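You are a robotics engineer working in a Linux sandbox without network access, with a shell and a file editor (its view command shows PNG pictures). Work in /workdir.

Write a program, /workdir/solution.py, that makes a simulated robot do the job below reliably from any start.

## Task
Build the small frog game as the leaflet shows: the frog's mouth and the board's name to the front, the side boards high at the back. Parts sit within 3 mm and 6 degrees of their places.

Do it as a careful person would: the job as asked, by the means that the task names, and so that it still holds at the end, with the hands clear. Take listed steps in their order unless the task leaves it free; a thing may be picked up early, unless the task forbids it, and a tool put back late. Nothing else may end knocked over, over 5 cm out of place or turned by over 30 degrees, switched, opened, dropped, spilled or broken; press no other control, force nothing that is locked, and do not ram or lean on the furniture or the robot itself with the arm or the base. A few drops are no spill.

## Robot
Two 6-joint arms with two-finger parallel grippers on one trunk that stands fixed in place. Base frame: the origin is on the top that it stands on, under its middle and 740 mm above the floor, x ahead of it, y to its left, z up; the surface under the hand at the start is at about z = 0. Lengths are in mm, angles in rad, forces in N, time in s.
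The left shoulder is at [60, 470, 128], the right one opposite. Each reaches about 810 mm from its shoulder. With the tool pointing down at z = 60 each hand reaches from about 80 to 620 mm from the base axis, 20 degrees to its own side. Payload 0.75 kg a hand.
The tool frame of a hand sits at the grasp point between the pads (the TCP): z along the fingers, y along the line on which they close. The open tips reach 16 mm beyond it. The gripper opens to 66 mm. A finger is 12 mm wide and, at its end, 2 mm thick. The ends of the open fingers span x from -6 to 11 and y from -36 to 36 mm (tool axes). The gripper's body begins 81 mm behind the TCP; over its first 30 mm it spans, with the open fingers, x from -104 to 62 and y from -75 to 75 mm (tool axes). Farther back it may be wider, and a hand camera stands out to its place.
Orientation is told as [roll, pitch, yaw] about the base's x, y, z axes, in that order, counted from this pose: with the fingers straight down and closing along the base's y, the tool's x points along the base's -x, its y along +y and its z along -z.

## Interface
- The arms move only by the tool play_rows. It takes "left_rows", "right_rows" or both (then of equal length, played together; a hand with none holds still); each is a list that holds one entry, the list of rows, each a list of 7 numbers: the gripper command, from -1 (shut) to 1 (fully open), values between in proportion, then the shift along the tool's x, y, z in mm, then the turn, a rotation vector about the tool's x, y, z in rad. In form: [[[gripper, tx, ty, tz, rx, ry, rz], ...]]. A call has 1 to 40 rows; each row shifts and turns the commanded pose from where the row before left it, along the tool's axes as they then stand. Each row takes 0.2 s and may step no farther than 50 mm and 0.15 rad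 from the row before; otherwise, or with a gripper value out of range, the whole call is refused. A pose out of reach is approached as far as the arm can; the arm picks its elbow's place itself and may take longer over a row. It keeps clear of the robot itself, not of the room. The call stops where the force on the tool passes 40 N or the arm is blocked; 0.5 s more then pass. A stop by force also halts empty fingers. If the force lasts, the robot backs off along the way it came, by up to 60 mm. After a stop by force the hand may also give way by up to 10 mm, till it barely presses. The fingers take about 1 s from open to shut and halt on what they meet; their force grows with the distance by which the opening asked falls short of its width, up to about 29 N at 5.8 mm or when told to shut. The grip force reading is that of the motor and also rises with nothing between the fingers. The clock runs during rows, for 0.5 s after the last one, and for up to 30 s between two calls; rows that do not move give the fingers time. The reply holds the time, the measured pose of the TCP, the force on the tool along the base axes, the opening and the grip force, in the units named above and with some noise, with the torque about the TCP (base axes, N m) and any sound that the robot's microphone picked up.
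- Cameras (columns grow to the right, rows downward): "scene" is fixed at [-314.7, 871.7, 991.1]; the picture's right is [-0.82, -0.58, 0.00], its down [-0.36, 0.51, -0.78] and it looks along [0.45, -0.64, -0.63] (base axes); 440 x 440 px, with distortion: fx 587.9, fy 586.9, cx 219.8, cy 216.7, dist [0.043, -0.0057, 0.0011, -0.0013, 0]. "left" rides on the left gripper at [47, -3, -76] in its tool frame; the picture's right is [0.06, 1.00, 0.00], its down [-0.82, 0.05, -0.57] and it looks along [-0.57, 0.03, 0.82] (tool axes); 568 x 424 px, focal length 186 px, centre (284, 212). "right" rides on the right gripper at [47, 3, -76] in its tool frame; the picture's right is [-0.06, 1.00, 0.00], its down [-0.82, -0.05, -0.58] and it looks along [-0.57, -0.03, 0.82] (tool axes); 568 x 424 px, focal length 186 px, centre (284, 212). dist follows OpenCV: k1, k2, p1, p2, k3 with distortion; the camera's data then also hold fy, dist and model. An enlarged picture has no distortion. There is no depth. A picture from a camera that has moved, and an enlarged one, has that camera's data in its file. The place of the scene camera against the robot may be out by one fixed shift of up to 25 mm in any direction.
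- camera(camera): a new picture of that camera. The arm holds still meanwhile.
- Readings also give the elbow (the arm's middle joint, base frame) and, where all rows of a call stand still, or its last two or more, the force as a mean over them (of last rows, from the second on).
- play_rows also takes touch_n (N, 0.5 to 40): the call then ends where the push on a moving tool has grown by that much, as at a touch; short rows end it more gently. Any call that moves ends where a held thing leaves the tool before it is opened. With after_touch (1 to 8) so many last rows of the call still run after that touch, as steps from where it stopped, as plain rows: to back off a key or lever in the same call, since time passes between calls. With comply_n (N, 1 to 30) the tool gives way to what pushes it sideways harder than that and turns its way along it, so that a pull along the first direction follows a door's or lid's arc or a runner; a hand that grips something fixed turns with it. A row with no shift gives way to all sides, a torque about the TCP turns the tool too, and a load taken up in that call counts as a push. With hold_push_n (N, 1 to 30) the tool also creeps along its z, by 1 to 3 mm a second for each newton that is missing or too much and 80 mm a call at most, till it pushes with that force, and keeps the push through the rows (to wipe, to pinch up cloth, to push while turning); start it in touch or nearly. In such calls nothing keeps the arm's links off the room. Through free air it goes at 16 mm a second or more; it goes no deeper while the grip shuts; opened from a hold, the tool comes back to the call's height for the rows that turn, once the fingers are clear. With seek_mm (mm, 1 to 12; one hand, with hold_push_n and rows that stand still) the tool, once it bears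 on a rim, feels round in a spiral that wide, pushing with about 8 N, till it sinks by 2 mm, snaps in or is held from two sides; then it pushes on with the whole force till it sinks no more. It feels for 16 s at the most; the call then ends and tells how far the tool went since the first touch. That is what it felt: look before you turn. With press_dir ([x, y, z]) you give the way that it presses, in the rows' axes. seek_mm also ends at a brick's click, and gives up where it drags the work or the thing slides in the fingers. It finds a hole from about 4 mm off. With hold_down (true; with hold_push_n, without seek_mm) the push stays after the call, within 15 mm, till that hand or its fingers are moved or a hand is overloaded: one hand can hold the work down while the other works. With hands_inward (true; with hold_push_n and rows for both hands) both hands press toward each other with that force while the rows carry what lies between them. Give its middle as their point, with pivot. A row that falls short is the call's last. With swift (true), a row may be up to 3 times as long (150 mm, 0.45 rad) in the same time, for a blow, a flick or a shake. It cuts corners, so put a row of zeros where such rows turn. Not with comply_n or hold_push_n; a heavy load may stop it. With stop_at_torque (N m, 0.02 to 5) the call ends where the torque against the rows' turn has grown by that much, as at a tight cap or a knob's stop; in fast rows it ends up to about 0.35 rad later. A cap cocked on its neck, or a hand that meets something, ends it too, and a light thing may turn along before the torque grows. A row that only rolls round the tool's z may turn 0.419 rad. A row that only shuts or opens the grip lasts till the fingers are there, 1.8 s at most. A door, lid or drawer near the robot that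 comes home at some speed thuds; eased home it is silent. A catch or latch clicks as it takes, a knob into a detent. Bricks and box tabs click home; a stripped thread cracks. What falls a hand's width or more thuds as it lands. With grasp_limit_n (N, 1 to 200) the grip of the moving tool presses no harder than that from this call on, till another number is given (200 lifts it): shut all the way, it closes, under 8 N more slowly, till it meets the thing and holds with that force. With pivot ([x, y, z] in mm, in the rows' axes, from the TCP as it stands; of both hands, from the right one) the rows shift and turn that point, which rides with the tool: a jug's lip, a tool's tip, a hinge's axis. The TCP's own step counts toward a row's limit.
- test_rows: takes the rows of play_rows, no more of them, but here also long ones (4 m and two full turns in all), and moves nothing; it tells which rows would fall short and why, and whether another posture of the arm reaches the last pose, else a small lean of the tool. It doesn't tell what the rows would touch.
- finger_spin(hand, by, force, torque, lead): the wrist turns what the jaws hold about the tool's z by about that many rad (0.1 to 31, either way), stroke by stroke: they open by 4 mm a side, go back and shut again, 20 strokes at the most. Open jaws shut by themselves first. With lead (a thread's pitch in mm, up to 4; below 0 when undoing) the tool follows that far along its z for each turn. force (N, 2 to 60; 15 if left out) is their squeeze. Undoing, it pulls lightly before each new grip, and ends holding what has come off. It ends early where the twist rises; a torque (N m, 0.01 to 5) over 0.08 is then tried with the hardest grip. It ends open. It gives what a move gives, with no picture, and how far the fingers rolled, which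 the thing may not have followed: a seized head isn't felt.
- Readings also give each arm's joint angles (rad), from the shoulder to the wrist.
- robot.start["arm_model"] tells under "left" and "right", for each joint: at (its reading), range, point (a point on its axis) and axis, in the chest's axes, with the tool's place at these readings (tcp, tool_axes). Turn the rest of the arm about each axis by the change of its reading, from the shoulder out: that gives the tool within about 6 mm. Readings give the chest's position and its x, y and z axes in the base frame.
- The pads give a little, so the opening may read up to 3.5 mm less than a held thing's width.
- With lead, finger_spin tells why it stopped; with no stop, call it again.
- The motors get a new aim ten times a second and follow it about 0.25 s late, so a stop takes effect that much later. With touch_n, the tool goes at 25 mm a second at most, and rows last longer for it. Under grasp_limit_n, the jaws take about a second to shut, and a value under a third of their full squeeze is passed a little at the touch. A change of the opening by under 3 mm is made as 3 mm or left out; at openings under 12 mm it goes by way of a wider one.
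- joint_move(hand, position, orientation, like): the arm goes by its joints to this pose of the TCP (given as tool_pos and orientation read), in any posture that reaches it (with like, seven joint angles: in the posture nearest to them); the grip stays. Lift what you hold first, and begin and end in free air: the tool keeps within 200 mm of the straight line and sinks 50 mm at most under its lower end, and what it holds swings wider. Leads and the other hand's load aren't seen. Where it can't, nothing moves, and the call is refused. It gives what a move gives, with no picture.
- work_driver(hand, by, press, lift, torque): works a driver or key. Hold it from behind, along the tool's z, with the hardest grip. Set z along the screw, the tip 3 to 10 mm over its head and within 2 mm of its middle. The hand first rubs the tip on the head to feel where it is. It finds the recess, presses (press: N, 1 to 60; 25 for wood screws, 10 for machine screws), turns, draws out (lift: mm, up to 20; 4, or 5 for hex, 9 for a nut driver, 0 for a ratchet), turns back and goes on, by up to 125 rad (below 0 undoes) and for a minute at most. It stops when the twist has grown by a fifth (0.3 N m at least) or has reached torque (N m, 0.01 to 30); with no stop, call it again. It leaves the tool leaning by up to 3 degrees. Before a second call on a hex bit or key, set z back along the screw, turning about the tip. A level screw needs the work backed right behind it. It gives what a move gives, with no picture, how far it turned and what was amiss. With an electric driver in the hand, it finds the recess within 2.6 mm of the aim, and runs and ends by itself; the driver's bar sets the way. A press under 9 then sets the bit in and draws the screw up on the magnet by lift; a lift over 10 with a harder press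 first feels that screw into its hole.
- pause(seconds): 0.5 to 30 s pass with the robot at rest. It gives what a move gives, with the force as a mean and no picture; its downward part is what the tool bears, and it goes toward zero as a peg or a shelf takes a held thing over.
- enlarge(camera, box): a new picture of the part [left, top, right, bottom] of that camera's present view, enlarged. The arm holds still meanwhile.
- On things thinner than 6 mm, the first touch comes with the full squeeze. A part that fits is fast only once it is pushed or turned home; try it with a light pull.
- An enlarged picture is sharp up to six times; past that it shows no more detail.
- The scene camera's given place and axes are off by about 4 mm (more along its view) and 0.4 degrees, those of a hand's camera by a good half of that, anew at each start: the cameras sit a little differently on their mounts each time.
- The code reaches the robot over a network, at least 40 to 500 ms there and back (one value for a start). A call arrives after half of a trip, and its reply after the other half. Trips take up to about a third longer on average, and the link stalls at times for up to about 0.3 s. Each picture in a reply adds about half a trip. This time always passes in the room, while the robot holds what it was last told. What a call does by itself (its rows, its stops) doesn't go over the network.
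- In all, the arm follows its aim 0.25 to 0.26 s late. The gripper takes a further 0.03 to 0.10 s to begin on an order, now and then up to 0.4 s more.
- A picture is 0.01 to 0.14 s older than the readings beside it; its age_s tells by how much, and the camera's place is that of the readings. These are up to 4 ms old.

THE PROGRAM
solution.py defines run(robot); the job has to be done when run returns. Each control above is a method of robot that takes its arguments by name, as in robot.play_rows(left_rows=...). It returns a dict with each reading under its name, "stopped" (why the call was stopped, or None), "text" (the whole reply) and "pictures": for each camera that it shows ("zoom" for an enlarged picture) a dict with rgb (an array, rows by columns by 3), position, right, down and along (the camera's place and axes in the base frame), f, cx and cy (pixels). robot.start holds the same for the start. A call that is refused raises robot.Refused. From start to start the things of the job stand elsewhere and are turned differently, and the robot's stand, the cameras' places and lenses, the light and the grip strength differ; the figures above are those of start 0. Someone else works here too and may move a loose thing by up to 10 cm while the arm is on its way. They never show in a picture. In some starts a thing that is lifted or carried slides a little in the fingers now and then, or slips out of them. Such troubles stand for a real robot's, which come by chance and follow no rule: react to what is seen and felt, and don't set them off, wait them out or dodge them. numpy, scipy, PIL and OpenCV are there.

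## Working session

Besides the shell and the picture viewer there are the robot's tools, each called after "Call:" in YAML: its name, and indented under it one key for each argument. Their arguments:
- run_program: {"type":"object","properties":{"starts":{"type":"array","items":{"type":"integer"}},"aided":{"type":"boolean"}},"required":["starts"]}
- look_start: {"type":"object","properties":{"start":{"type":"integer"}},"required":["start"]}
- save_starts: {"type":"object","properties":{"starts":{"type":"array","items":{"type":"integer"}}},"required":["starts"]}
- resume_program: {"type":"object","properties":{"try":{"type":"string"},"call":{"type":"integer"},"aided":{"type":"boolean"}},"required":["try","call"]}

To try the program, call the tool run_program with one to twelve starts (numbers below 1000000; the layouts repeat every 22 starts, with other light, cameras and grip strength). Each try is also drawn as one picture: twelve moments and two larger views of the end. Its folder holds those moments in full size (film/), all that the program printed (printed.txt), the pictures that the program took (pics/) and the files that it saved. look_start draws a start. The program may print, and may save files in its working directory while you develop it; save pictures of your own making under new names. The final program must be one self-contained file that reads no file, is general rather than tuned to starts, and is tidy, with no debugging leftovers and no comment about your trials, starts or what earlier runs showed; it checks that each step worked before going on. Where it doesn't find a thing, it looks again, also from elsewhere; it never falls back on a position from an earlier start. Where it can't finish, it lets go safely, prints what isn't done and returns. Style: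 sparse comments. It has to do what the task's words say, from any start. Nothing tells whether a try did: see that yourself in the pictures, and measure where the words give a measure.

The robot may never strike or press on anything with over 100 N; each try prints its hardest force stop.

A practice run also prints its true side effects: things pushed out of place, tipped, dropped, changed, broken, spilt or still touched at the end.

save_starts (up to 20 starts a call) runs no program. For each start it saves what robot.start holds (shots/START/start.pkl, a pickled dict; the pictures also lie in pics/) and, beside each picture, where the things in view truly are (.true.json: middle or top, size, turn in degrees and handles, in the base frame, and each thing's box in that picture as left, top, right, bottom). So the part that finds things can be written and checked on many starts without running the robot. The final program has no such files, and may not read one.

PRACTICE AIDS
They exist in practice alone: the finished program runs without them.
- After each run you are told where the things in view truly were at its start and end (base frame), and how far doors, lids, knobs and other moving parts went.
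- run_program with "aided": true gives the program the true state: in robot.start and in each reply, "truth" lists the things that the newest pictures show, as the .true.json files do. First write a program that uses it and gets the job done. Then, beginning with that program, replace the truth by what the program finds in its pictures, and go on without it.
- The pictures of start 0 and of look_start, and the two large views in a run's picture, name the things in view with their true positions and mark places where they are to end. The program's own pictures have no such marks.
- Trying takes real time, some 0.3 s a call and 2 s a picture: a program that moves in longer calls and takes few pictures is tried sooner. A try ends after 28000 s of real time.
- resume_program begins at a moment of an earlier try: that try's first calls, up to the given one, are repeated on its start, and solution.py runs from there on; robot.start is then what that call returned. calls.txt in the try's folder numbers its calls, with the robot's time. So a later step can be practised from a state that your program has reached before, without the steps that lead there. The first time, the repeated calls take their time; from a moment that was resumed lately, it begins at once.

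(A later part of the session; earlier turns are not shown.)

```bash
cd /workdir && ls && wc -l src/*.py dev/*.py && cat src/a_geometry.py src/b_shapes.py
```

```text
dev
pics
runs
shots
solution.py
src
start0
   83 src/a_geometry.py
  103 src/b_shapes.py
  130 src/c_models.py
  186 src/d_vision.py
  267 src/e_arm.py
  222 src/f_plan.py
   38 dev/base0.py
   41 dev/dry.py
   59 dev/ex1.py
   53 dev/kin0.py
   53 dev/lib.py
   30 dev/models.py
    9 dev/sheet.py
    7 dev/truth.py
 1281 total
"""Builds the small frog game with two arms, guided by the hand cameras."""
import functools
import itertools

import cv2
import numpy as np
from scipy.sparse.csgraph import dijkstra
from scipy.spatial import ConvexHull
from scipy.spatial.transform import Rotation

DEG = np.pi / 180
EX, EY, EZ = np.eye(3)
DOWN = np.diag([-1.0, 1.0, -1.0])


# ---------------------------------------------------------------- geometry

def turn(vector):
    return cv2.Rodrigues(np.array(vector, float))[0]


def turn_vector(R):
    return Rotation.from_matrix(R[:3, :3]).as_rotvec()


def pose(R=None, p=(0, 0, 0)):
    T = np.eye(4)
    if R is not None:
        T[:3, :3] = R
    T[:3, 3] = p
    return T


def flat(x, y, z=0.0, yaw=0.0):
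    return pose(turn(EZ * yaw), (x, y, z))


def inverse(T):
    return pose(T[:3, :3].T, -T[:3, :3].T @ T[:3, 3])


def apply(T, points):
    return np.asarray(points, float) @ T[:3, :3].T + T[:3, 3]


def shifted(T, offset):
    return pose(T[:3, :3], T[:3, 3] + offset)


def backed(T, distance):
    return shifted(T, -distance * T[:3, 2])


def step(v):
    return pose(turn(v[3:]), v[:3])


def difference(A, B):
    D = inverse(A) @ B
    return np.concatenate([D[:3, 3], turn_vector(D)])


def adjoint(T):
    """Carries a small step in the frame T over to the frame that T is given in."""
    R = T[:3, :3]
    return np.block([[R, np.cross(T[:3, 3], R.T).T], [np.zeros((3, 3)), R]])


def spread(*sigma):
    return np.diag(np.square(sigma))


def unit(v):
    return v / np.maximum(np.linalg.norm(v, axis=-1, keepdims=True), 1e-9)


def yaw_of(T):
    return np.arctan2(T[1, 0] - T[0, 1], T[0, 0] + T[1, 1])


def lean_of(T):
    return np.arccos(np.clip(T[2, 2], -1, 1))


# ------------------------------------------------------------------ shapes

class Shape:
    """A body made of convex solids, with sample points on its edges and on the rims of its holes."""

    def __init__(self, solids, holes=(), spacing=2.0):
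        self.solids = [np.array(s, float) for s in solids]
        self.corners = np.vstack(self.solids)
        hulls = [ConvexHull(s) for s in self.solids]
        planes = [np.unique(np.round(h.equations, 5), axis=0) for h in hulls]
        self.planes = np.vstack(planes)
        self.first = np.cumsum([0] + [len(p) for p in planes[:-1]])
        rows = []
        for hull in hulls:
            for i, neighbours in enumerate(hull.neighbors):
                for k, j in enumerate(neighbours):
                    n1, n2 = hull.equations[[i, j], :3]
                    if i < j and n1 @ n2 < 0.9999:
                        a, b = hull.points[np.delete(hull.simplices[i], k)]
                        rows += self._along(a, b, n1, n2, spacing)
        rows = np.array(rows)
        P, n1, n2 = rows[:, :3], rows[:, 6:9], rows[:, 9:12]
        rows = list(rows[(self.distance(P + 0.3 * n1 - 0.05 * n2) > 0) & (self.distance(P + 0.3 * n2 - 0.05 * n1) > 0)])
        count = len(rows)
        for x, y, z, r, depth in holes:
            rim = ring(x, y, z, r, 24)
            for a, b in zip(rim, np.roll(rim, -1, axis=0)):
                wall = unit([x, y, z] - (a + b) / 2)
                rows += self._along(a, b, wall, EZ, spacing / 2)
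                rows += self._along(a - depth * EZ, b - depth * EZ, wall, -EZ, spacing / 2, depth, 2 * r)
        rows = np.array(rows)
        self.P, self.tangent, self.n1, self.n2 = (rows[:, k:k + 3] for k in (0, 3, 6, 9))
        self.depth, self.bore = rows[:, 12], rows[:, 13]
        self.sharp = (np.arange(len(rows)) < count) & (np.sum(self.n1 * self.n2, axis=1) < 0.75)
        self.middle = (self.corners.min(0) + self.corners.max(0)) / 2
        self.radius = np.linalg.norm(self.corners - self.middle, axis=1).max()
        self.skin = np.vstack([self.corners, self.P])

    @staticmethod
    def _along(a, b, n1, n2, spacing, depth=0, bore=1):
        n = max(1, round(np.linalg.norm(b - a) / spacing))
        return [[*(a + (b - a) * (i + 0.5) / n), *unit(b - a), *n1, *n2, depth, bore] for i in range(n)]

    def distance(self, points):
        """A lower bound of the points' distance; negative inside."""
        d = points @ self.planes[:, :3].T + self.planes[:, 3]
        return np.maximum.reduceat(d, self.first, axis=1).min(axis=1)

    def hides(self, points, eye, margin=-0.15):
        start = (points @ self.planes[:, :3].T + self.planes[:, 3] - margin).astype(np.float32)
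        rate = (self.planes[:, :3] @ eye + self.planes[:, 3] - margin).astype(np.float32) - start
        t = -start / np.where(np.abs(rate) < 1e-6, 1e-6, rate)
        enter = np.maximum.reduceat(np.where(rate <= -1e-6, t, 0), self.first, axis=1)
        leave = np.minimum.reduceat(np.where(rate > -1e-6, t, 1), self.first, axis=1)
        return (np.maximum(enter, 0) < np.minimum(leave, 1)).any(axis=1)


class Room:
    """The table and a set of obstacles, each a shape with its pose."""

    def __init__(self, items):
        self.items = [(shape, inverse(T), apply(T, shape.skin)) for shape, T in items]
        self.low = np.array([skin.min(0) for _, _, skin in self.items])
        self.high = np.array([skin.max(0) for _, _, skin in self.items])

    def clearance(self, shape, T, least=30.0, table=True):
        points, back = apply(T, shape.skin), inverse(T)
        low, high = points.min(0), points.max(0)
        least = min(least, low[2]) if table else least
        near = max(least, 0)
        for i in np.flatnonzero(((self.low < high + near) & (self.high > low - near)).all(axis=1)):
            other, into, skin = self.items[i]
            least = min(least, other.distance(apply(into, points)).min(), shape.distance(apply(back, skin)).min())
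        return least


def block(xs, ys, zs):
    return np.array(list(itertools.product(xs, ys, zs)), float)


def ring(x, y, z, r, n=16):
    a = np.arange(n) * 2 * np.pi / n
    return np.stack([x + r * np.cos(a), y + r * np.sin(a), np.full(n, z)], axis=1)


def drum(x, y, zs, r, n=8):
    return np.vstack([ring(x, y, z, r, n) for z in zs])


def slab(outline, half):
    """An outline in x and z, drawn out along y."""
    return np.array([(x, y, z) for x, z in outline for y in (-half, half)], float)


def egg(centre, radii, pitch=0.0):
    ball = np.vstack([ring(0, 0, np.sin(a), np.cos(a), 16) for a in np.linspace(-1.2, 1.2, 7)] + [EZ, -EZ])
    return apply(pose(turn(EX * pitch), centre), ball * radii)


def around(solids, count):
    return [apply(flat(0, 0, 0, 2 * np.pi * k / count), s) for k in range(count) for s in solids]
```

```bash
cd /workdir && cat src/c_models.py src/d_vision.py
```

```text
# ------------------------------------------------------------------- parts
# Each part's origin is the middle of its underside; the box's is the middle of its top, its front toward -y.

BOX_TOP = 70.0
HOLES = [(s * 92, y) for s in (1, -1) for y in (75, 15, -60)] + [(0, 80), (0, -65)]
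CORNERS = [(sx * 143, sy * 118) for sy in (1, -1) for sx in (1, -1)]
PINS = [(s * x, y) for s in (1, -1) for x, y in ((31, 12), (39, -65), (66, -60), (118, -60))]
FINGER_MIDDLE = 2.5


class Grasp:
    """The tool's pose T in a part's frame, the part's width there and the opening to come with."""

    def __init__(self, T, width, opening, cost=0.0):
        self.T, self.width, self.opening, self.cost = T, width, opening, cost


class Kind:
    """shape is fitted to pictures, bulk is kept clear of; depth is how far above its seat the part engages."""

    def __init__(self, name, shape, bulk=None, turns=1, depth=0.0, holds=()):
        self.name, self.shape, self.turns, self.depth = name, shape, turns, depth
        self.bulk = Shape(shape.solids if bulk is None else bulk, spacing=9)
        self.ends = np.array([(x, 0, 0) for x in (shape.corners[:, 0].min(), shape.corners[:, 0].max())])
        self.grasps = []
        palm = Room([(PALM, np.eye(4))])
        for (place, width, opening, cost), flip, tilt in itertools.product(holds, (0, np.pi), TILTS):
            T = place @ flat(0, 0, 0, flip) @ pose(turn(EY * tilt) @ DOWN) @ flat(-FINGER_MIDDLE, 0)
            if palm.clearance(self.bulk, inverse(T), table=False) > 6:
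                self.grasps.append(Grasp(T, width, opening, cost + (tilt / (30 * DEG)) ** 2))


TILTS = np.array([0, 15, -15, 28, -28, 40, -40]) * DEG
PALM_SOLIDS = [block((-34, 34), (-75, 75), (-77, -112)), block((-34, 34), (-34, 34), (-112, -230)),
               block((-114, -34), (-28, 28), (-96, -146)), block((34, 64), (-12, 12), (-80, -95))]
PALM = Shape(PALM_SOLIDS, spacing=14)
LINK = Shape([block((-32, 32), (-32, 32), (-25, 310))], spacing=25)
FOOT = Shape([drum(0, 0, (0, 22), 102), drum(0, 0, (22, 80), 70), drum(0, 0, (80, 175), 55)], spacing=20)
POLE = Shape([drum(0, 0, (0, 38), 52), drum(0, 0, (38, 80), 37),
              np.vstack([ring(0, 0, 70, 21, 8), ring(-175, 0, 570, 21, 8)])], spacing=20)


@functools.cache
def hand(width):
    finger = np.vstack([block((-4, 10), (0, 2.5), (16,)), block((-29, 27), (2, 25), (-60, -77))])
    knuckle = np.vstack([block((0, 22), (2, 20), (-40,)), block((0, 33), (2, 25), (-52, -70))])
    return Shape([(s + (0, width / 2, 0)) * (1, side, 1) for s in (finger, knuckle) for side in (1, -1)]
                 + PALM_SOLIDS, spacing=12)


def make_box():
    tenon = np.vstack([block((-4.8, 4.8), (-4.8, 4.8), (0, 16)), block((-3.8, 3.8), (-3.8, 3.8), (18,))])
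    tenons = [tenon + (x, y, 0) for x, y in CORNERS]
    top = Shape([block((-160.2, 160.2), (-135.2, 135.2), (-0.2, 0))] + tenons,
                [(x, y, 0, 16.7, 10) for x, y in HOLES], spacing=5)
    pins = [drum(x, y, (0, 8), 3, 4) for x, y in PINS]
    return Kind("box", top, [block((-160, 160), (-135, 135), (-BOX_TOP, 0))] + tenons + pins)


def make_frog():
    plate = block((-39, 39), (-24, 24), (0, 5.8))
    tongue = drum(0, 0, (34, 34.2), 1, 20) * (15.5, 13.9, 1) + (0, -16.8, 0)
    solids = [plate, egg((0, 2, 23.7), (20.1, 25.2, 17.2), -0.49), tongue,
              egg((0, -17.9, 30), (18.4, 16, 5)), egg((0, -8.8, 47), (19.1, 18.8, 6.4), -0.73)]
    for s in (1, -1):
        solids += [egg((s * 11, -6.8, 55.1), (5, 5, 5)), egg((s * 18.1, 10.8, 14.6), (6.5, 13.9, 10.3), -0.32)]
    body = np.vstack([block((-24, 24), (-22, 26), (6, 24)), block((-19, 19), (-34,), (30,)),
                      block((-17, 17), (-25, 0), (61,))])
    return Kind("frog", Shape(solids, [(s * 31, 0, 5.8, 3.6, 5.8) for s in (1, -1)]), [plate, body],
                depth=12, holds=[(flat(0, -1, 30, np.pi / 2), 39, 66, 0)])


def make_stand():
    plate = block((-46, 46), (-23, 23), (0, 5.8))
    upright = [block((25.1, 30.9), (-10.9, 10.9), (5, 29.4))]
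    for s in (1, -1):
        upright.append(np.vstack([block((25.1, 30.9), (s * 3.75, s * 10.9), (29.4, 38.2)),
                                  block((25.1, 30.9), (s * 7, s * 10.9), (42.7,))]))
    holes = [(0, 0, 5.8, 17.1, 5.8), (39, 0, 5.8, 3.6, 5.8), (-39, 0, 5.8, 3.6, 5.8)]
    return Kind("mill stand", Shape([plate] + around(upright, 2), holes),
                [plate] + around([block((25, 31), (-11, 11), (5, 43))], 2),
                turns=2, depth=12, holds=[(flat(s * 28, 0, 35, np.pi / 2), 6, 30, 0) for s in (1, -1)])


def make_wheel():
    axle = drum(0, 0, (-36, 36), 2.9, 14)[:, [2, 0, 1]] + (0, 0, 15)
    paddles = block((-23.1, 23.1), (-20.1, 20.1), (-1, 1))
    shape = Shape([axle] + [apply(pose(turn(EX * s * np.pi / 4), (0, 0, 15)), paddles) for s in (1, -1)])
    return Kind("paddle wheel", shape, [block((-23, 23), (-15, 15), (0, 30)), block((-36, 36), (-3, 3), (12, 18))],
                turns=2, depth=25, holds=[(flat(0, 0, 22), 30, 52, 0)])


def make_bridge():
    a = np.linspace(0, np.pi, 13)
    arch = [slab([(r * np.cos(t), 18 + r * np.sin(t)) for t in a[i:i + 2] for r in (17.6, 20.5)], 9) for i in range(12)]
    leg = [block((17.6, 20.5), (-9, 9), (0, 18)), block((17.6, 33), (-9, 9), (0, 5.8))]
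    shape = Shape(arch + around(leg, 2), [(s * 26, 0, 5.8, 3.6, 5.8) for s in (1, -1)])
    hoop = slab([(s * x, z) for s in (1, -1) for x, z in ((20.5, 0), (20.5, 27), (9, 38.5))], 9)
    return Kind("bridge", shape, [block((-33, 33), (-9, 9), (0, 6)), hoop],
                turns=2, depth=12, holds=[(flat(0, 0, 34), 18, 42, 0)])


def make_post():
    pillar = np.vstack([block((3.7, 13), (3.7, 13), (0, 66)), block((5.7, 13), (5.7, 13), (70,))])
    core = np.vstack([block((-8, 8), (-8, 8), (0, 66)), block((-6, 6), (-6, 6), (70,))])
    return Kind("post", Shape(around([pillar], 4) + [core]), [block((-13, 13), (-13, 13), (0, 70))],
                turns=4, depth=18, holds=[(flat(0, 0, 54, a), 26, 50, 0) for a in (0, np.pi / 2)])


def make_board(name, top, balance, coarse=1):
    xs, zs = np.transpose(top)
    foot = [(xs[0], 0), (xs[-1], 0)]
    holds = [(flat(balance + d, 0, np.interp(balance + d, xs, zs) - 14), 6, 30, (d / 45) ** 2)
             for d in (0, 30, -30, 60, -60)]
    return Kind(name, Shape([slab(foot + top, 2.95)], spacing=4), [slab(foot + top[::coarse], 3)], depth=70, holds=holds)


BOX, FROG, STAND, WHEEL, BRIDGE, POST = make_box(), make_frog(), make_stand(), make_wheel(), make_bridge(), make_post()
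NAME = make_board("name board", [(134 * u, 108 - 41.5 * u * u) for u in np.linspace(-1, 1, 25)], 0, coarse=4)
SIDE = make_board("side board", [(-109, 36), (78, 68), (109, 68)], 12)
BOARDS = (NAME, SIDE)
HOLDER = Kind("board holder", Shape([block((-60, 60), (-62, 62), (0, 20))], spacing=4))
LEAFLET = Kind("leaflet", Shape([np.array([(x, y, z) for x in (-210, 210)
                                           for y, z in ((-96, 0), (38, 265), (96, 0))])], spacing=12))

# The leaflet's steps, each with its seats in the box's frame.
STEPS = [(FROG, [flat(0, 12)]), (STAND, [flat(0, -65)]), (WHEEL, [flat(0, -65, 17.3)]),
         (BRIDGE, [flat(x, -60) for x in (92, -92)]), (POST, [flat(x, y) for x, y in CORNERS]),
         (NAME, [flat(0, 118)]), (SIDE, [flat(x, 0, 0, np.pi / 2) for x in (143, -143)])]

# ------------------------------------------------------------------ vision

PAD = 28
TONES = np.float32([[1 / 3, 2, 0.75], [1 / 3, -2, 0.75], [1 / 3, 0, -1.5]])


class View:
    """A picture with its focal length, its centre and its camera's pose T."""

    def __init__(self, rgb, f, centre, T):
        self.rgb, self.f, self.centre, self.T = rgb, f, centre, T
        self.size = np.array(rgb.shape[1::-1])
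        self.soft = cv2.GaussianBlur(rgb.astype(np.float32), (0, 0), 0.7) + 14
        self.tones = np.log(self.soft) @ TONES
        self.maps = {}

    @staticmethod
    def of(picture):
        axes = np.array([picture["right"], picture["down"], picture["along"]]).T
        return View(np.asarray(picture["rgb"]), picture["f"], np.array([picture["cx"], picture["cy"]]) - 0.5,
                    pose(turn(turn_vector(axes)), picture["position"]))

    def coarse(self, point, grain):
        """The picture shrunk till a pixel is about that many mm wide at the point."""
        n = int(np.clip(grain * self.f / np.linalg.norm(point - self.T[:3, 3]), 1, 4))
        w, h = self.size // n
        rgb = cv2.resize(self.rgb[:h * n, :w * n], (w, h), interpolation=cv2.INTER_AREA)
        return self if n == 1 else View(rgb, self.f / n, (self.centre + 0.5) / n - 0.5, self.T)

    def project(self, points):
        P = apply(inverse(self.T), points)
        z = np.maximum(P[..., 2:], 1e-3)
        return P[..., :2] / z * self.f + self.centre

    def rays(self, pixels):
        xy = (np.asarray(pixels, float) - self.centre) / self.f
        return np.concatenate([xy, np.ones_like(xy[..., :1])], axis=-1) @ self.T[:3, :3].T

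    def onto(self, pixels, z):
        d = self.rays(pixels)
        return self.T[:3, 3] + d * (z - self.T[2, 3]) / np.minimum(d[..., 2:], -1e-3)

    def inside(self, pixels, border=2):
        return ((pixels > border) & (pixels < self.size - 1 - border)).all(axis=-1)

    def edge_maps(self, cell):
        """Edge strength in eight directions, on a grid of that many pixels."""
        if cell not in self.maps:
            small = cv2.resize(self.tones, None, fx=1 / cell, fy=1 / cell, interpolation=cv2.INTER_AREA)
            gx, gy = (cv2.Sobel(small, cv2.CV_32F, *d) / 4 for d in ((1, 0), (0, 1)))
            across = [np.linalg.norm(gx * np.cos(a) + gy * np.sin(a), axis=2) for a in np.arange(8) * np.pi / 8]
            clear = [np.maximum(across[k] - across[k - 4], 0) for k in range(8)]
            self.maps[cell] = [np.pad(cv2.GaussianBlur(c / (c + 0.15), (0, 0), 0.8), PAD) for c in clear]
        return self.maps[cell]

    def silhouette(self, shape, T):
        mask = np.zeros(self.size[::-1], np.uint8)
        for solid in shape.solids:
            uv = np.clip(self.project(apply(T, solid)), -4000, 4000)
            cv2.fillConvexPoly(mask, cv2.convexHull(np.round(uv * 8).astype(np.int32)), 1, shift=3)
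        return mask


def sample(image, pixels):
    uv = np.ascontiguousarray(pixels, np.float32)
    return cv2.remap(image, uv[..., 0], uv[..., 1], cv2.INTER_LINEAR, borderMode=cv2.BORDER_REPLICATE)


def visible_edges(view, shape, T, others=()):
    """Indices of the edge samples in plain sight. others: (shape, pose, margin) of what may hide them."""
    eye = apply(inverse(T), view.T[:3, 3])
    sight = unit(eye - shape.P)
    f1, f2 = np.sum(sight * shape.n1, axis=1), np.sum(sight * shape.n2, axis=1)
    ok = (-f1 * f2 > shape.depth / shape.bore * (1 - f2 ** 2)) | (shape.sharp & (np.minimum(f1, f2) > 0.1))
    ok &= view.inside(view.project(apply(T, shape.P))) & (np.abs(np.sum(sight * shape.tangent, axis=1)) < 0.97)
    index = np.flatnonzero(ok)
    P = shape.P + sight * (shape.depth / np.maximum(np.abs(f2), 0.05))[:, None]
    for other, where, margin in [(shape, T, -0.15), *others]:
        if len(index):
            local = inverse(where) @ T
            index = index[~other.hides(apply(local, P[index]), apply(local, eye), margin)]
    return index


def edge_frames(view, shape, T, index):
    P = shape.P[index]
    uv = view.project(apply(T, P))
    along = unit(view.project(apply(T, P + 0.1 * shape.tangent[index])) - uv)
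    return uv, along, along[:, ::-1] * [1, -1]


def edge_profiles(view, uv, along, normal, reach):
    """The colour change across each edge and its scatter along it, at offsets of -reach to reach pixels."""
    line = uv[:, None] + normal[:, None] * np.arange(-reach - 1, reach + 2)[None, :, None]
    rgb = np.array([sample(view.soft, line + along[:, None] * s) for s in (-2.4, -1.2, 0, 1.2, 2.4)])
    change = ((rgb[:, :, 2:] - rgb[:, :, :-2]) / rgb.mean(axis=(0, 2), keepdims=True)) @ TONES
    return np.linalg.norm(change.mean(axis=0), axis=2), np.sqrt(change.var(axis=0).sum(axis=2))


def find_edges(view, uv, along, normal, reach):
    strength, scatter = edge_profiles(view, uv, along, normal, reach + 1)
    mid, low, high = strength[:, 1:-1], strength[:, :-2], strength[:, 2:]
    grain = np.median(scatter, axis=1, keepdims=True)
    clear = np.maximum(mid - 0.02 - grain - 0.5 * scatter[:, 1:-1], 0)
    offsets = np.arange(-reach, reach + 1)
    merit = np.where((mid >= low) & (mid > high), clear / (clear + 0.2), 0) * np.exp(-0.7 * (offsets / reach) ** 2)
    rows, best = np.arange(len(uv)), merit.argmax(axis=1)
    a, b, c = low[rows, best], mid[rows, best], high[rows, best]
    offset = offsets[best] + np.clip(0.5 * (a - c) / np.minimum(a - 2 * b + c, -1e-6), -0.5, 0.5)
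    return offset, np.where(merit[rows, best] > 0, np.minimum(clear[rows, best] / 0.1, 1), 0)


class Fit:
    """A pose, the share of the visible edge samples that were found there, their count and the covariance."""

    def __init__(self, T, share=0.0, count=0, cov=None):
        self.T, self.share, self.count, self.cov = T, share, count, cov
        self.merit = share * count ** 0.3


def refine(views, shape, T, doubt, others, reaches, prior):
    """Moves the shape till its edges lie on those of the pictures; doubt is the prior's covariance."""
    weight = np.linalg.inv(doubt)
    for reach in reaches:
        found = []
        for view in views:
            index = visible_edges(view, shape, T, others)
            if len(index):
                uv, along, normal = edge_frames(view, shape, T, index)
                offset, trust = find_edges(view, uv, along, normal, reach)
                found.append((view, shape.P[index], normal, uv + normal * offset[:, None], trust))
        if not found:
            return Fit(T)
        for scale in reach * np.array([0.6, 0.4, 0.3, 0.25]):
            H, g, good, count = weight.copy(), weight @ difference(T, prior), 0, 0
            for view, P, normal, goal, trust in found:
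                C = inverse(view.T) @ T
                Q = apply(C, P)
                xy = Q[:, :2] / Q[:, 2:]
                error = np.sum((goal - view.centre - xy * view.f) * normal, axis=1)
                pull = np.column_stack([normal, -np.sum(normal * xy, axis=1)]) * view.f / Q[:, 2:] @ C[:3, :3]
                J = np.hstack([pull, np.cross(P, pull)])
                w = trust / (1 + (error / scale) ** 2 / 2) ** 2 / (2 * scale) ** 2
                H += J.T @ (J * w[:, None])
                g += J.T @ (w * error)
                good += np.sum(np.minimum(2 * trust, 1) * (np.abs(error) < 1.2))
                count += len(P)
            T = T @ step(np.linalg.solve(H, g))
    return Fit(T, good / count, count, np.linalg.inv(H))


def best_shifts(view, shape, T, others, reach, keep=3):
    """The shifts in the picture, of up to reach pixels, that lay most of the shape's edges on edges."""
    index = visible_edges(view, shape, T, others)
    if len(index) < 10:
        return []
    index = index[::1 + len(index) // 200]
    uv, _, normal = edge_frames(view, shape, T, index)
    cell = max(1, round(reach / 16))
    maps = view.edge_maps(cell)
    n = int(np.ceil(reach / cell))
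    turns = np.round(np.arctan2(normal[:, 1], normal[:, 0]) / np.pi * 8).astype(int) % 8
    score = np.zeros((2 * n + 1, 2 * n + 1), np.float32)
    for (u, v), k in zip(np.round((uv + 0.5) / cell - 0.5).astype(int) + PAD, turns):
        score += maps[k][v - n:v + n + 1, u - n:u + n + 1]
    peaks = np.argwhere(score >= cv2.dilate(score, np.ones((5, 5))))
    peaks = sorted(peaks, key=lambda p: -score[tuple(p)])[:keep]
    return [(score[tuple(p)] / len(uv), uv.mean(axis=0), (p[::-1] - n) * cell) for p in peaks]


def search(views, shape, guesses, doubt, others, reach, keep=4, grain=0.7):
    """Tries each guess at shifts of up to reach mm in the first view, and refines the best, coarsely at first."""
    middle = apply(guesses[0], shape.middle)
    rough = [view.coarse(middle, grain) for view in views]
    eye, trials = rough[0].T[:3, 3], []
    pixels = max(3, reach * rough[0].f / np.linalg.norm(middle - eye))
    for T in guesses:
        for score, uv, shift in best_shifts(rough[0], shape, T, others, pixels):
            R = turn(np.cross(unit(rough[0].rays(uv)), unit(rough[0].rays(uv + shift))))
            trials.append((score, pose(R, eye - R @ eye) @ T, T))
    trials.sort(key=lambda t: -t[0])
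    fits = [(refine(rough, shape, T, doubt, others, (6, 4, 3, 2), prior), prior) for _, T, prior in trials[:keep]]
    fits.sort(key=lambda f: -f[0].merit)
    fits = [refine(views, shape, fit.T, doubt, others, (3, 2, 2), prior) for fit, prior in fits[:1 + keep // 3]]
    return max(fits, key=lambda f: f.merit, default=Fit(guesses[0]))
```

```bash
cd /workdir && cat src/e_arm.py
```

```text
# -------------------------------------------------------------------- arms

UPPER_ARM, ELBOW_BEND, FOREARM, HAND = 305.85, 0.1959, 300.0, 199.8
JOINT_LOW = np.array([-2.95, -1.7, 0.42, -2.9, 0.15, -2.95])
JOINT_HIGH = np.array([2.95, 1.17, 3.0, 2.9, 2.13, 2.95])
FULL_OPEN = 66.0


class Trouble(Exception):
    pass


class Stopped(Trouble):
    pass


def links(shoulder, q):
    R = turn(EZ * q[0])
    upper = pose(R @ turn(EY * (q[1] + ELBOW_BEND)), shoulder)
    return upper, pose(R @ turn(EY * (q[1] + q[2])), apply(upper, EZ * UPPER_ARM))


def forward(shoulder, q):
    fore = links(shoulder, q)[1]
    R = fore[:3, :3] @ turn(EZ * q[3]) @ turn(EY * q[4]) @ turn(EZ * q[5])
    return pose(R, apply(fore, EZ * FOREARM) + R[:, 2] * HAND)


def joints(shoulder, T):
    """The joint angles for a pose of the tool; past its reach the arm is stretched."""
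    w = T[:3, 3] - T[:3, 2] * HAND - shoulder
    c = min(max((w @ w - UPPER_ARM ** 2 - FOREARM ** 2) / (2 * UPPER_ARM * FOREARM), -1), 1)
    bend = np.arccos(c)
    lift = np.arctan2(np.hypot(w[0], w[1]), w[2]) - np.arctan2(FOREARM * np.sin(bend), UPPER_ARM + FOREARM * c)
    swing = np.arctan2(w[1], w[0])
    M = (turn(EZ * swing) @ turn(EY * (lift + bend))).T @ T[:3, :3]
    return np.array([swing, lift - ELBOW_BEND, bend + ELBOW_BEND, np.arctan2(M[1, 2], M[0, 2]),
                     np.arctan2(np.hypot(M[0, 2], M[1, 2]), M[2, 2]), np.arctan2(M[2, 1], -M[2, 0])])


def eased(n):
    t = np.arange(1, n + 1) / n
    return t if n < 4 else 0.5 * t + 0.25 * (1 - np.cos(np.pi * t))


def line(A, B, pace):
    d = difference(A, B)
    n = int(max(np.linalg.norm(d[:3]) / pace, np.linalg.norm(d[3:]) / 0.06)) + 1
    return [A @ step(d * t) for t in eased(n)]


class Friction:
    """Tracks, for each joint, how far the command must lead: a sag plus a play in the direction of travel."""

    def __init__(self):
        self.state = np.array([[0, 0, 10, 0, -15, 0], [5, 11, 5, 2, 2, 4]]).T * 1e-3
        self.cov = np.array([spread(10e-3, 0.2 * play) for play in self.state[:, 1]])
        self.noise = np.array([1.2, 1.5, 2.5, 2.5, 3.5, 2]) * 1e-3

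    def lead(self, way):
        return self.state[:, 0] + self.state[:, 1] * way

    def unsettle(self, amount):
        self.cov[:, 0, 0] += amount ** 2

    def learn(self, lead, way):
        if np.abs(lead - self.lead(way)).max() > 0.06:
            return
        for j in np.flatnonzero(way):
            h = np.array([1, way[j]])
            gain = self.cov[j] @ h / (h @ self.cov[j] @ h + self.noise[j] ** 2)
            self.state[j] += gain * (lead[j] - h @ self.state[j])
            self.cov[j] -= np.outer(gain, h @ self.cov[j])
        self.state[:, 1] = np.maximum(self.state[:, 1], 0)


class Arm:
    """An arm and its camera. Its poses are true ones: the readings, corrected by what calibration has found."""

    # Joint offsets, the camera's seat, the shoulder's seat, the bending of shoulder and elbow, and a local rest.
    UNKNOWN = np.array([0.02] * 3 + [0.04] * 3 + [1.8] * 3 + [0.004] * 3 + [2] * 3 + [0.004] * 4
                       + [0.45] * 3 + [0.002] * 3)

    def __init__(self, robot, side):
        self.robot, self.side = robot, side
        start = robot.start
        self.shoulder = np.add(start["chest position"], start["arm_model"][side]["point"][1])
        self.error = np.zeros(len(self.UNKNOWN))
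        self.friction = Friction()
        self.opening = FULL_OPEN
        self.take(start)
        self.first_view = View.of(start["pictures"][side])
        self.mount = inverse(self.read) @ self.first_view.T
        self.command = pose(DOWN, self.read[:3, 3])
        self.home = pose(DOWN, (*(self.shoulder[:2] + (230, 0)), 270))

    def take(self, reply):
        R = Rotation.from_euler("xyz", reply[self.side + "_orientation"]).as_matrix() @ DOWN
        self.read = pose(R, reply[self.side + "_tool_pos"])
        self.width = reply[self.side + "_grip_width"]

    @property
    def q(self):
        return joints(self.shoulder, self.read)

    @property
    def T(self):
        return self.true_pose(self.q, self.error)

    def true_pose(self, q, error):
        upper, fore = np.sin(q[1] + ELBOW_BEND), np.sin(q[1] + q[2])
        bending = [0, error[17] * (upper + 0.7 * fore), error[18] * fore, 0, 0, 0]
        seat = pose(turn([error[15], error[16], 0]), self.shoulder + error[12:15])
        return seat @ forward(np.zeros(3), q + error[:6] + bending) @ step(error[19:])

    def lens(self, error=None):
        return self.mount @ step((self.error if error is None else error)[6:12])

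    def solve(self, T):
        goal = joints(self.shoulder, T)
        q = goal - self.error[:6]
        for _ in range(2):
            q = q + (goal - joints(self.shoulder, self.true_pose(q, self.error)) + np.pi) % (2 * np.pi) - np.pi
        return q

    def slack(self, T):
        """The least room to a joint's end, in rad; negative when out of reach."""
        q = joints(self.shoulder, T)
        return min((q - JOINT_LOW).min(), (JOINT_HIGH - q).min())

    def bodies(self, T=None, width=None):
        T = self.T if T is None else T
        upper, fore = links(self.shoulder, joints(self.shoulder, T))
        return [(hand(2 * round((self.width if width is None else width) / 2)), T), (LINK, fore), (LINK, upper)]

    def play(self, commands):
        rows, last = [], self.command
        grip = float(np.clip(2 * self.opening / FULL_OPEN - 1, -1, 1))
        for T in commands:
            d = difference(last, T)
            n = int(max(np.linalg.norm(d[:3]) / 48, np.linalg.norm(d[3:]) / 0.145)) + 1
            for k in range(n):
                rows.append([grip, *map(float, turn(d[3:] * k / n).T @ d[:3] / n), *map(float, d[3:] / n)])
            last = T
        for i in range(0, len(rows), 40):
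            reply = self.robot.play_rows(**{self.side + "_rows": [rows[i:i + 40]]})
            self.take(reply)
            if reply["stopped"]:
                self.command = self.read
                self.friction.unsettle(0.01)
                raise Stopped(reply["stopped"])
        self.command = last

    def follow(self, poses, free=True):
        """Takes the tool through these poses, one a row; free tells that it touches nothing."""
        last = start = self.q
        way, commands = np.zeros(6), []
        for T in poses:
            q = self.solve(T)
            moved = np.abs(q - last) > 0.001
            way, last = np.where(moved, np.sign(q - last), way), np.where(moved, q, last)
            commands.append(forward(self.shoulder, q + self.friction.lead(way)))
        self.play(commands)
        if free:
            self.friction.unsettle(0.0012 + 0.008 * min(np.abs(last - start).max(), 1))
            self.friction.learn(joints(self.shoulder, self.command) - self.q, way)

    def line(self, T, pace=12.0, free=True):
        self.follow(line(self.T, T, pace), free)

    def settle(self, T, tolerance, points=((0, 0, 0),), tries=5):
        """Corrects till these points of the tool's frame are that near their places; tells how near they came."""
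        for left in range(tries, -1, -1):
            off = apply(T, points) - apply(self.T, points)
            miss = max(np.hypot(off[:, 0], off[:, 1]).max(), np.abs(off[:, 2]).max() / 2.5,
                       np.abs(difference(self.T, T)[3:]).max() * 50)
            if miss < tolerance or not left:
                return miss
            self.follow(line(self.T, T, 6) + [T])

    def relax(self):
        self.play([forward(self.shoulder, self.q + self.friction.lead(0))] * 2)

    def grip(self, opening):
        self.opening = opening
        self.play([self.command])

    def look(self, box=None):
        if box is None:
            view = View.of(self.robot.camera(camera=self.side)["pictures"][self.side])
        else:
            view = View.of(self.robot.enlarge(camera=self.side, box=[float(v) for v in box])["pictures"]["zoom"])
        self.read = view.T @ inverse(self.mount)
        view.T = self.T @ self.lens()
        return view

    def look_at(self, points, border):
        """A picture enlarged on these points, with a border of that many mm."""
        whole = self.first_view
        P = apply(inverse(self.T @ self.lens()), points)
        depth = np.maximum(P[:, 2:], 20)
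        uv = np.clip(P[:, :2] / depth * whole.f + whole.centre, 0, whole.size)
        part = np.clip(((np.ptp(uv, axis=0) + 2 * border * whole.f / depth.mean()) / whole.size).max(), 1 / 4, 1)
        corner = np.clip((uv.min(0) + uv.max(0) - whole.size * part) / 2, 0, whole.size * (1 - part))
        return self.look() if part > 0.9 else self.look([*corner, *(corner + whole.size * part)])


class Calibration:
    """A Kalman filter over the box's place and both arms' unknowns, fed with sightings of the box."""

    def __init__(self, arms):
        self.columns = {arm: 3 + i * len(Arm.UNKNOWN) + np.arange(len(Arm.UNKNOWN)) for i, arm in enumerate(arms)}
        self.place = np.zeros(3)
        self.cov = spread(1, 1, 1, *np.tile(Arm.UNKNOWN, len(arms)))

    @property
    def T(self):
        return flat(self.place[0], self.place[1], BOX_TOP, self.place[2])

    def forget(self, columns, sigma):
        self.cov[columns], self.cov[:, columns] = 0, 0
        self.cov[np.ix_(columns, columns)] = spread(*sigma)

    def put_box(self, T):
        self.place = np.array([T[0, 3], T[1, 3], yaw_of(T)])
        self.forget([0, 1, 2], (20, 20, 0.1))

    def nudge_box(self):
        self.cov[:3, :3] += spread(0.4, 0.4, 0.002)

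    def leave(self, arm):
        arm.error[-6:] = 0
        self.forget(self.columns[arm][-6:], Arm.UNKNOWN[-6:])

    def linearise(self, arm, seen):
        """The sighting's departure from what is expected, and how that hangs on the unknowns."""
        q = arm.q

        def departure(x):
            camera = arm.true_pose(q, x[3:]) @ arm.lens(x[3:])
            return difference(inverse(camera) @ flat(x[0], x[1], BOX_TOP, x[2]), seen)

        x = np.concatenate([self.place, arm.error])
        off, J = departure(x), np.zeros((6, len(self.cov)))
        for column, dx in zip([0, 1, 2, *self.columns[arm]], np.eye(len(x)) * 1e-5):
            J[:, column] = (off - departure(x + dx)) / 1e-5
        return off, J

    def doubt(self, arm):
        """The covariance of the box's pose as this arm's camera would see it."""
        _, J = self.linearise(arm, inverse(arm.T @ arm.lens()) @ self.T)
        return J @ self.cov @ J.T

    def update(self, arm, seen, cov):
        """seen: the box in the camera's frame. Tells whether it agrees with the earlier sightings."""
        off, J = self.linearise(arm, seen)
        S = J @ self.cov @ J.T + 2 * cov + spread(0.15, 0.15, 0.15, 0.0007, 0.0007, 0.0007)
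        if off @ np.linalg.solve(S, off) > 60:
            return False
        gain = self.cov @ J.T @ np.linalg.inv(S)
        change = gain @ off
        self.cov -= gain @ S @ gain.T
        self.place += change[:3]
        for each, columns in self.columns.items():
            each.error += change[columns]
        return True
```

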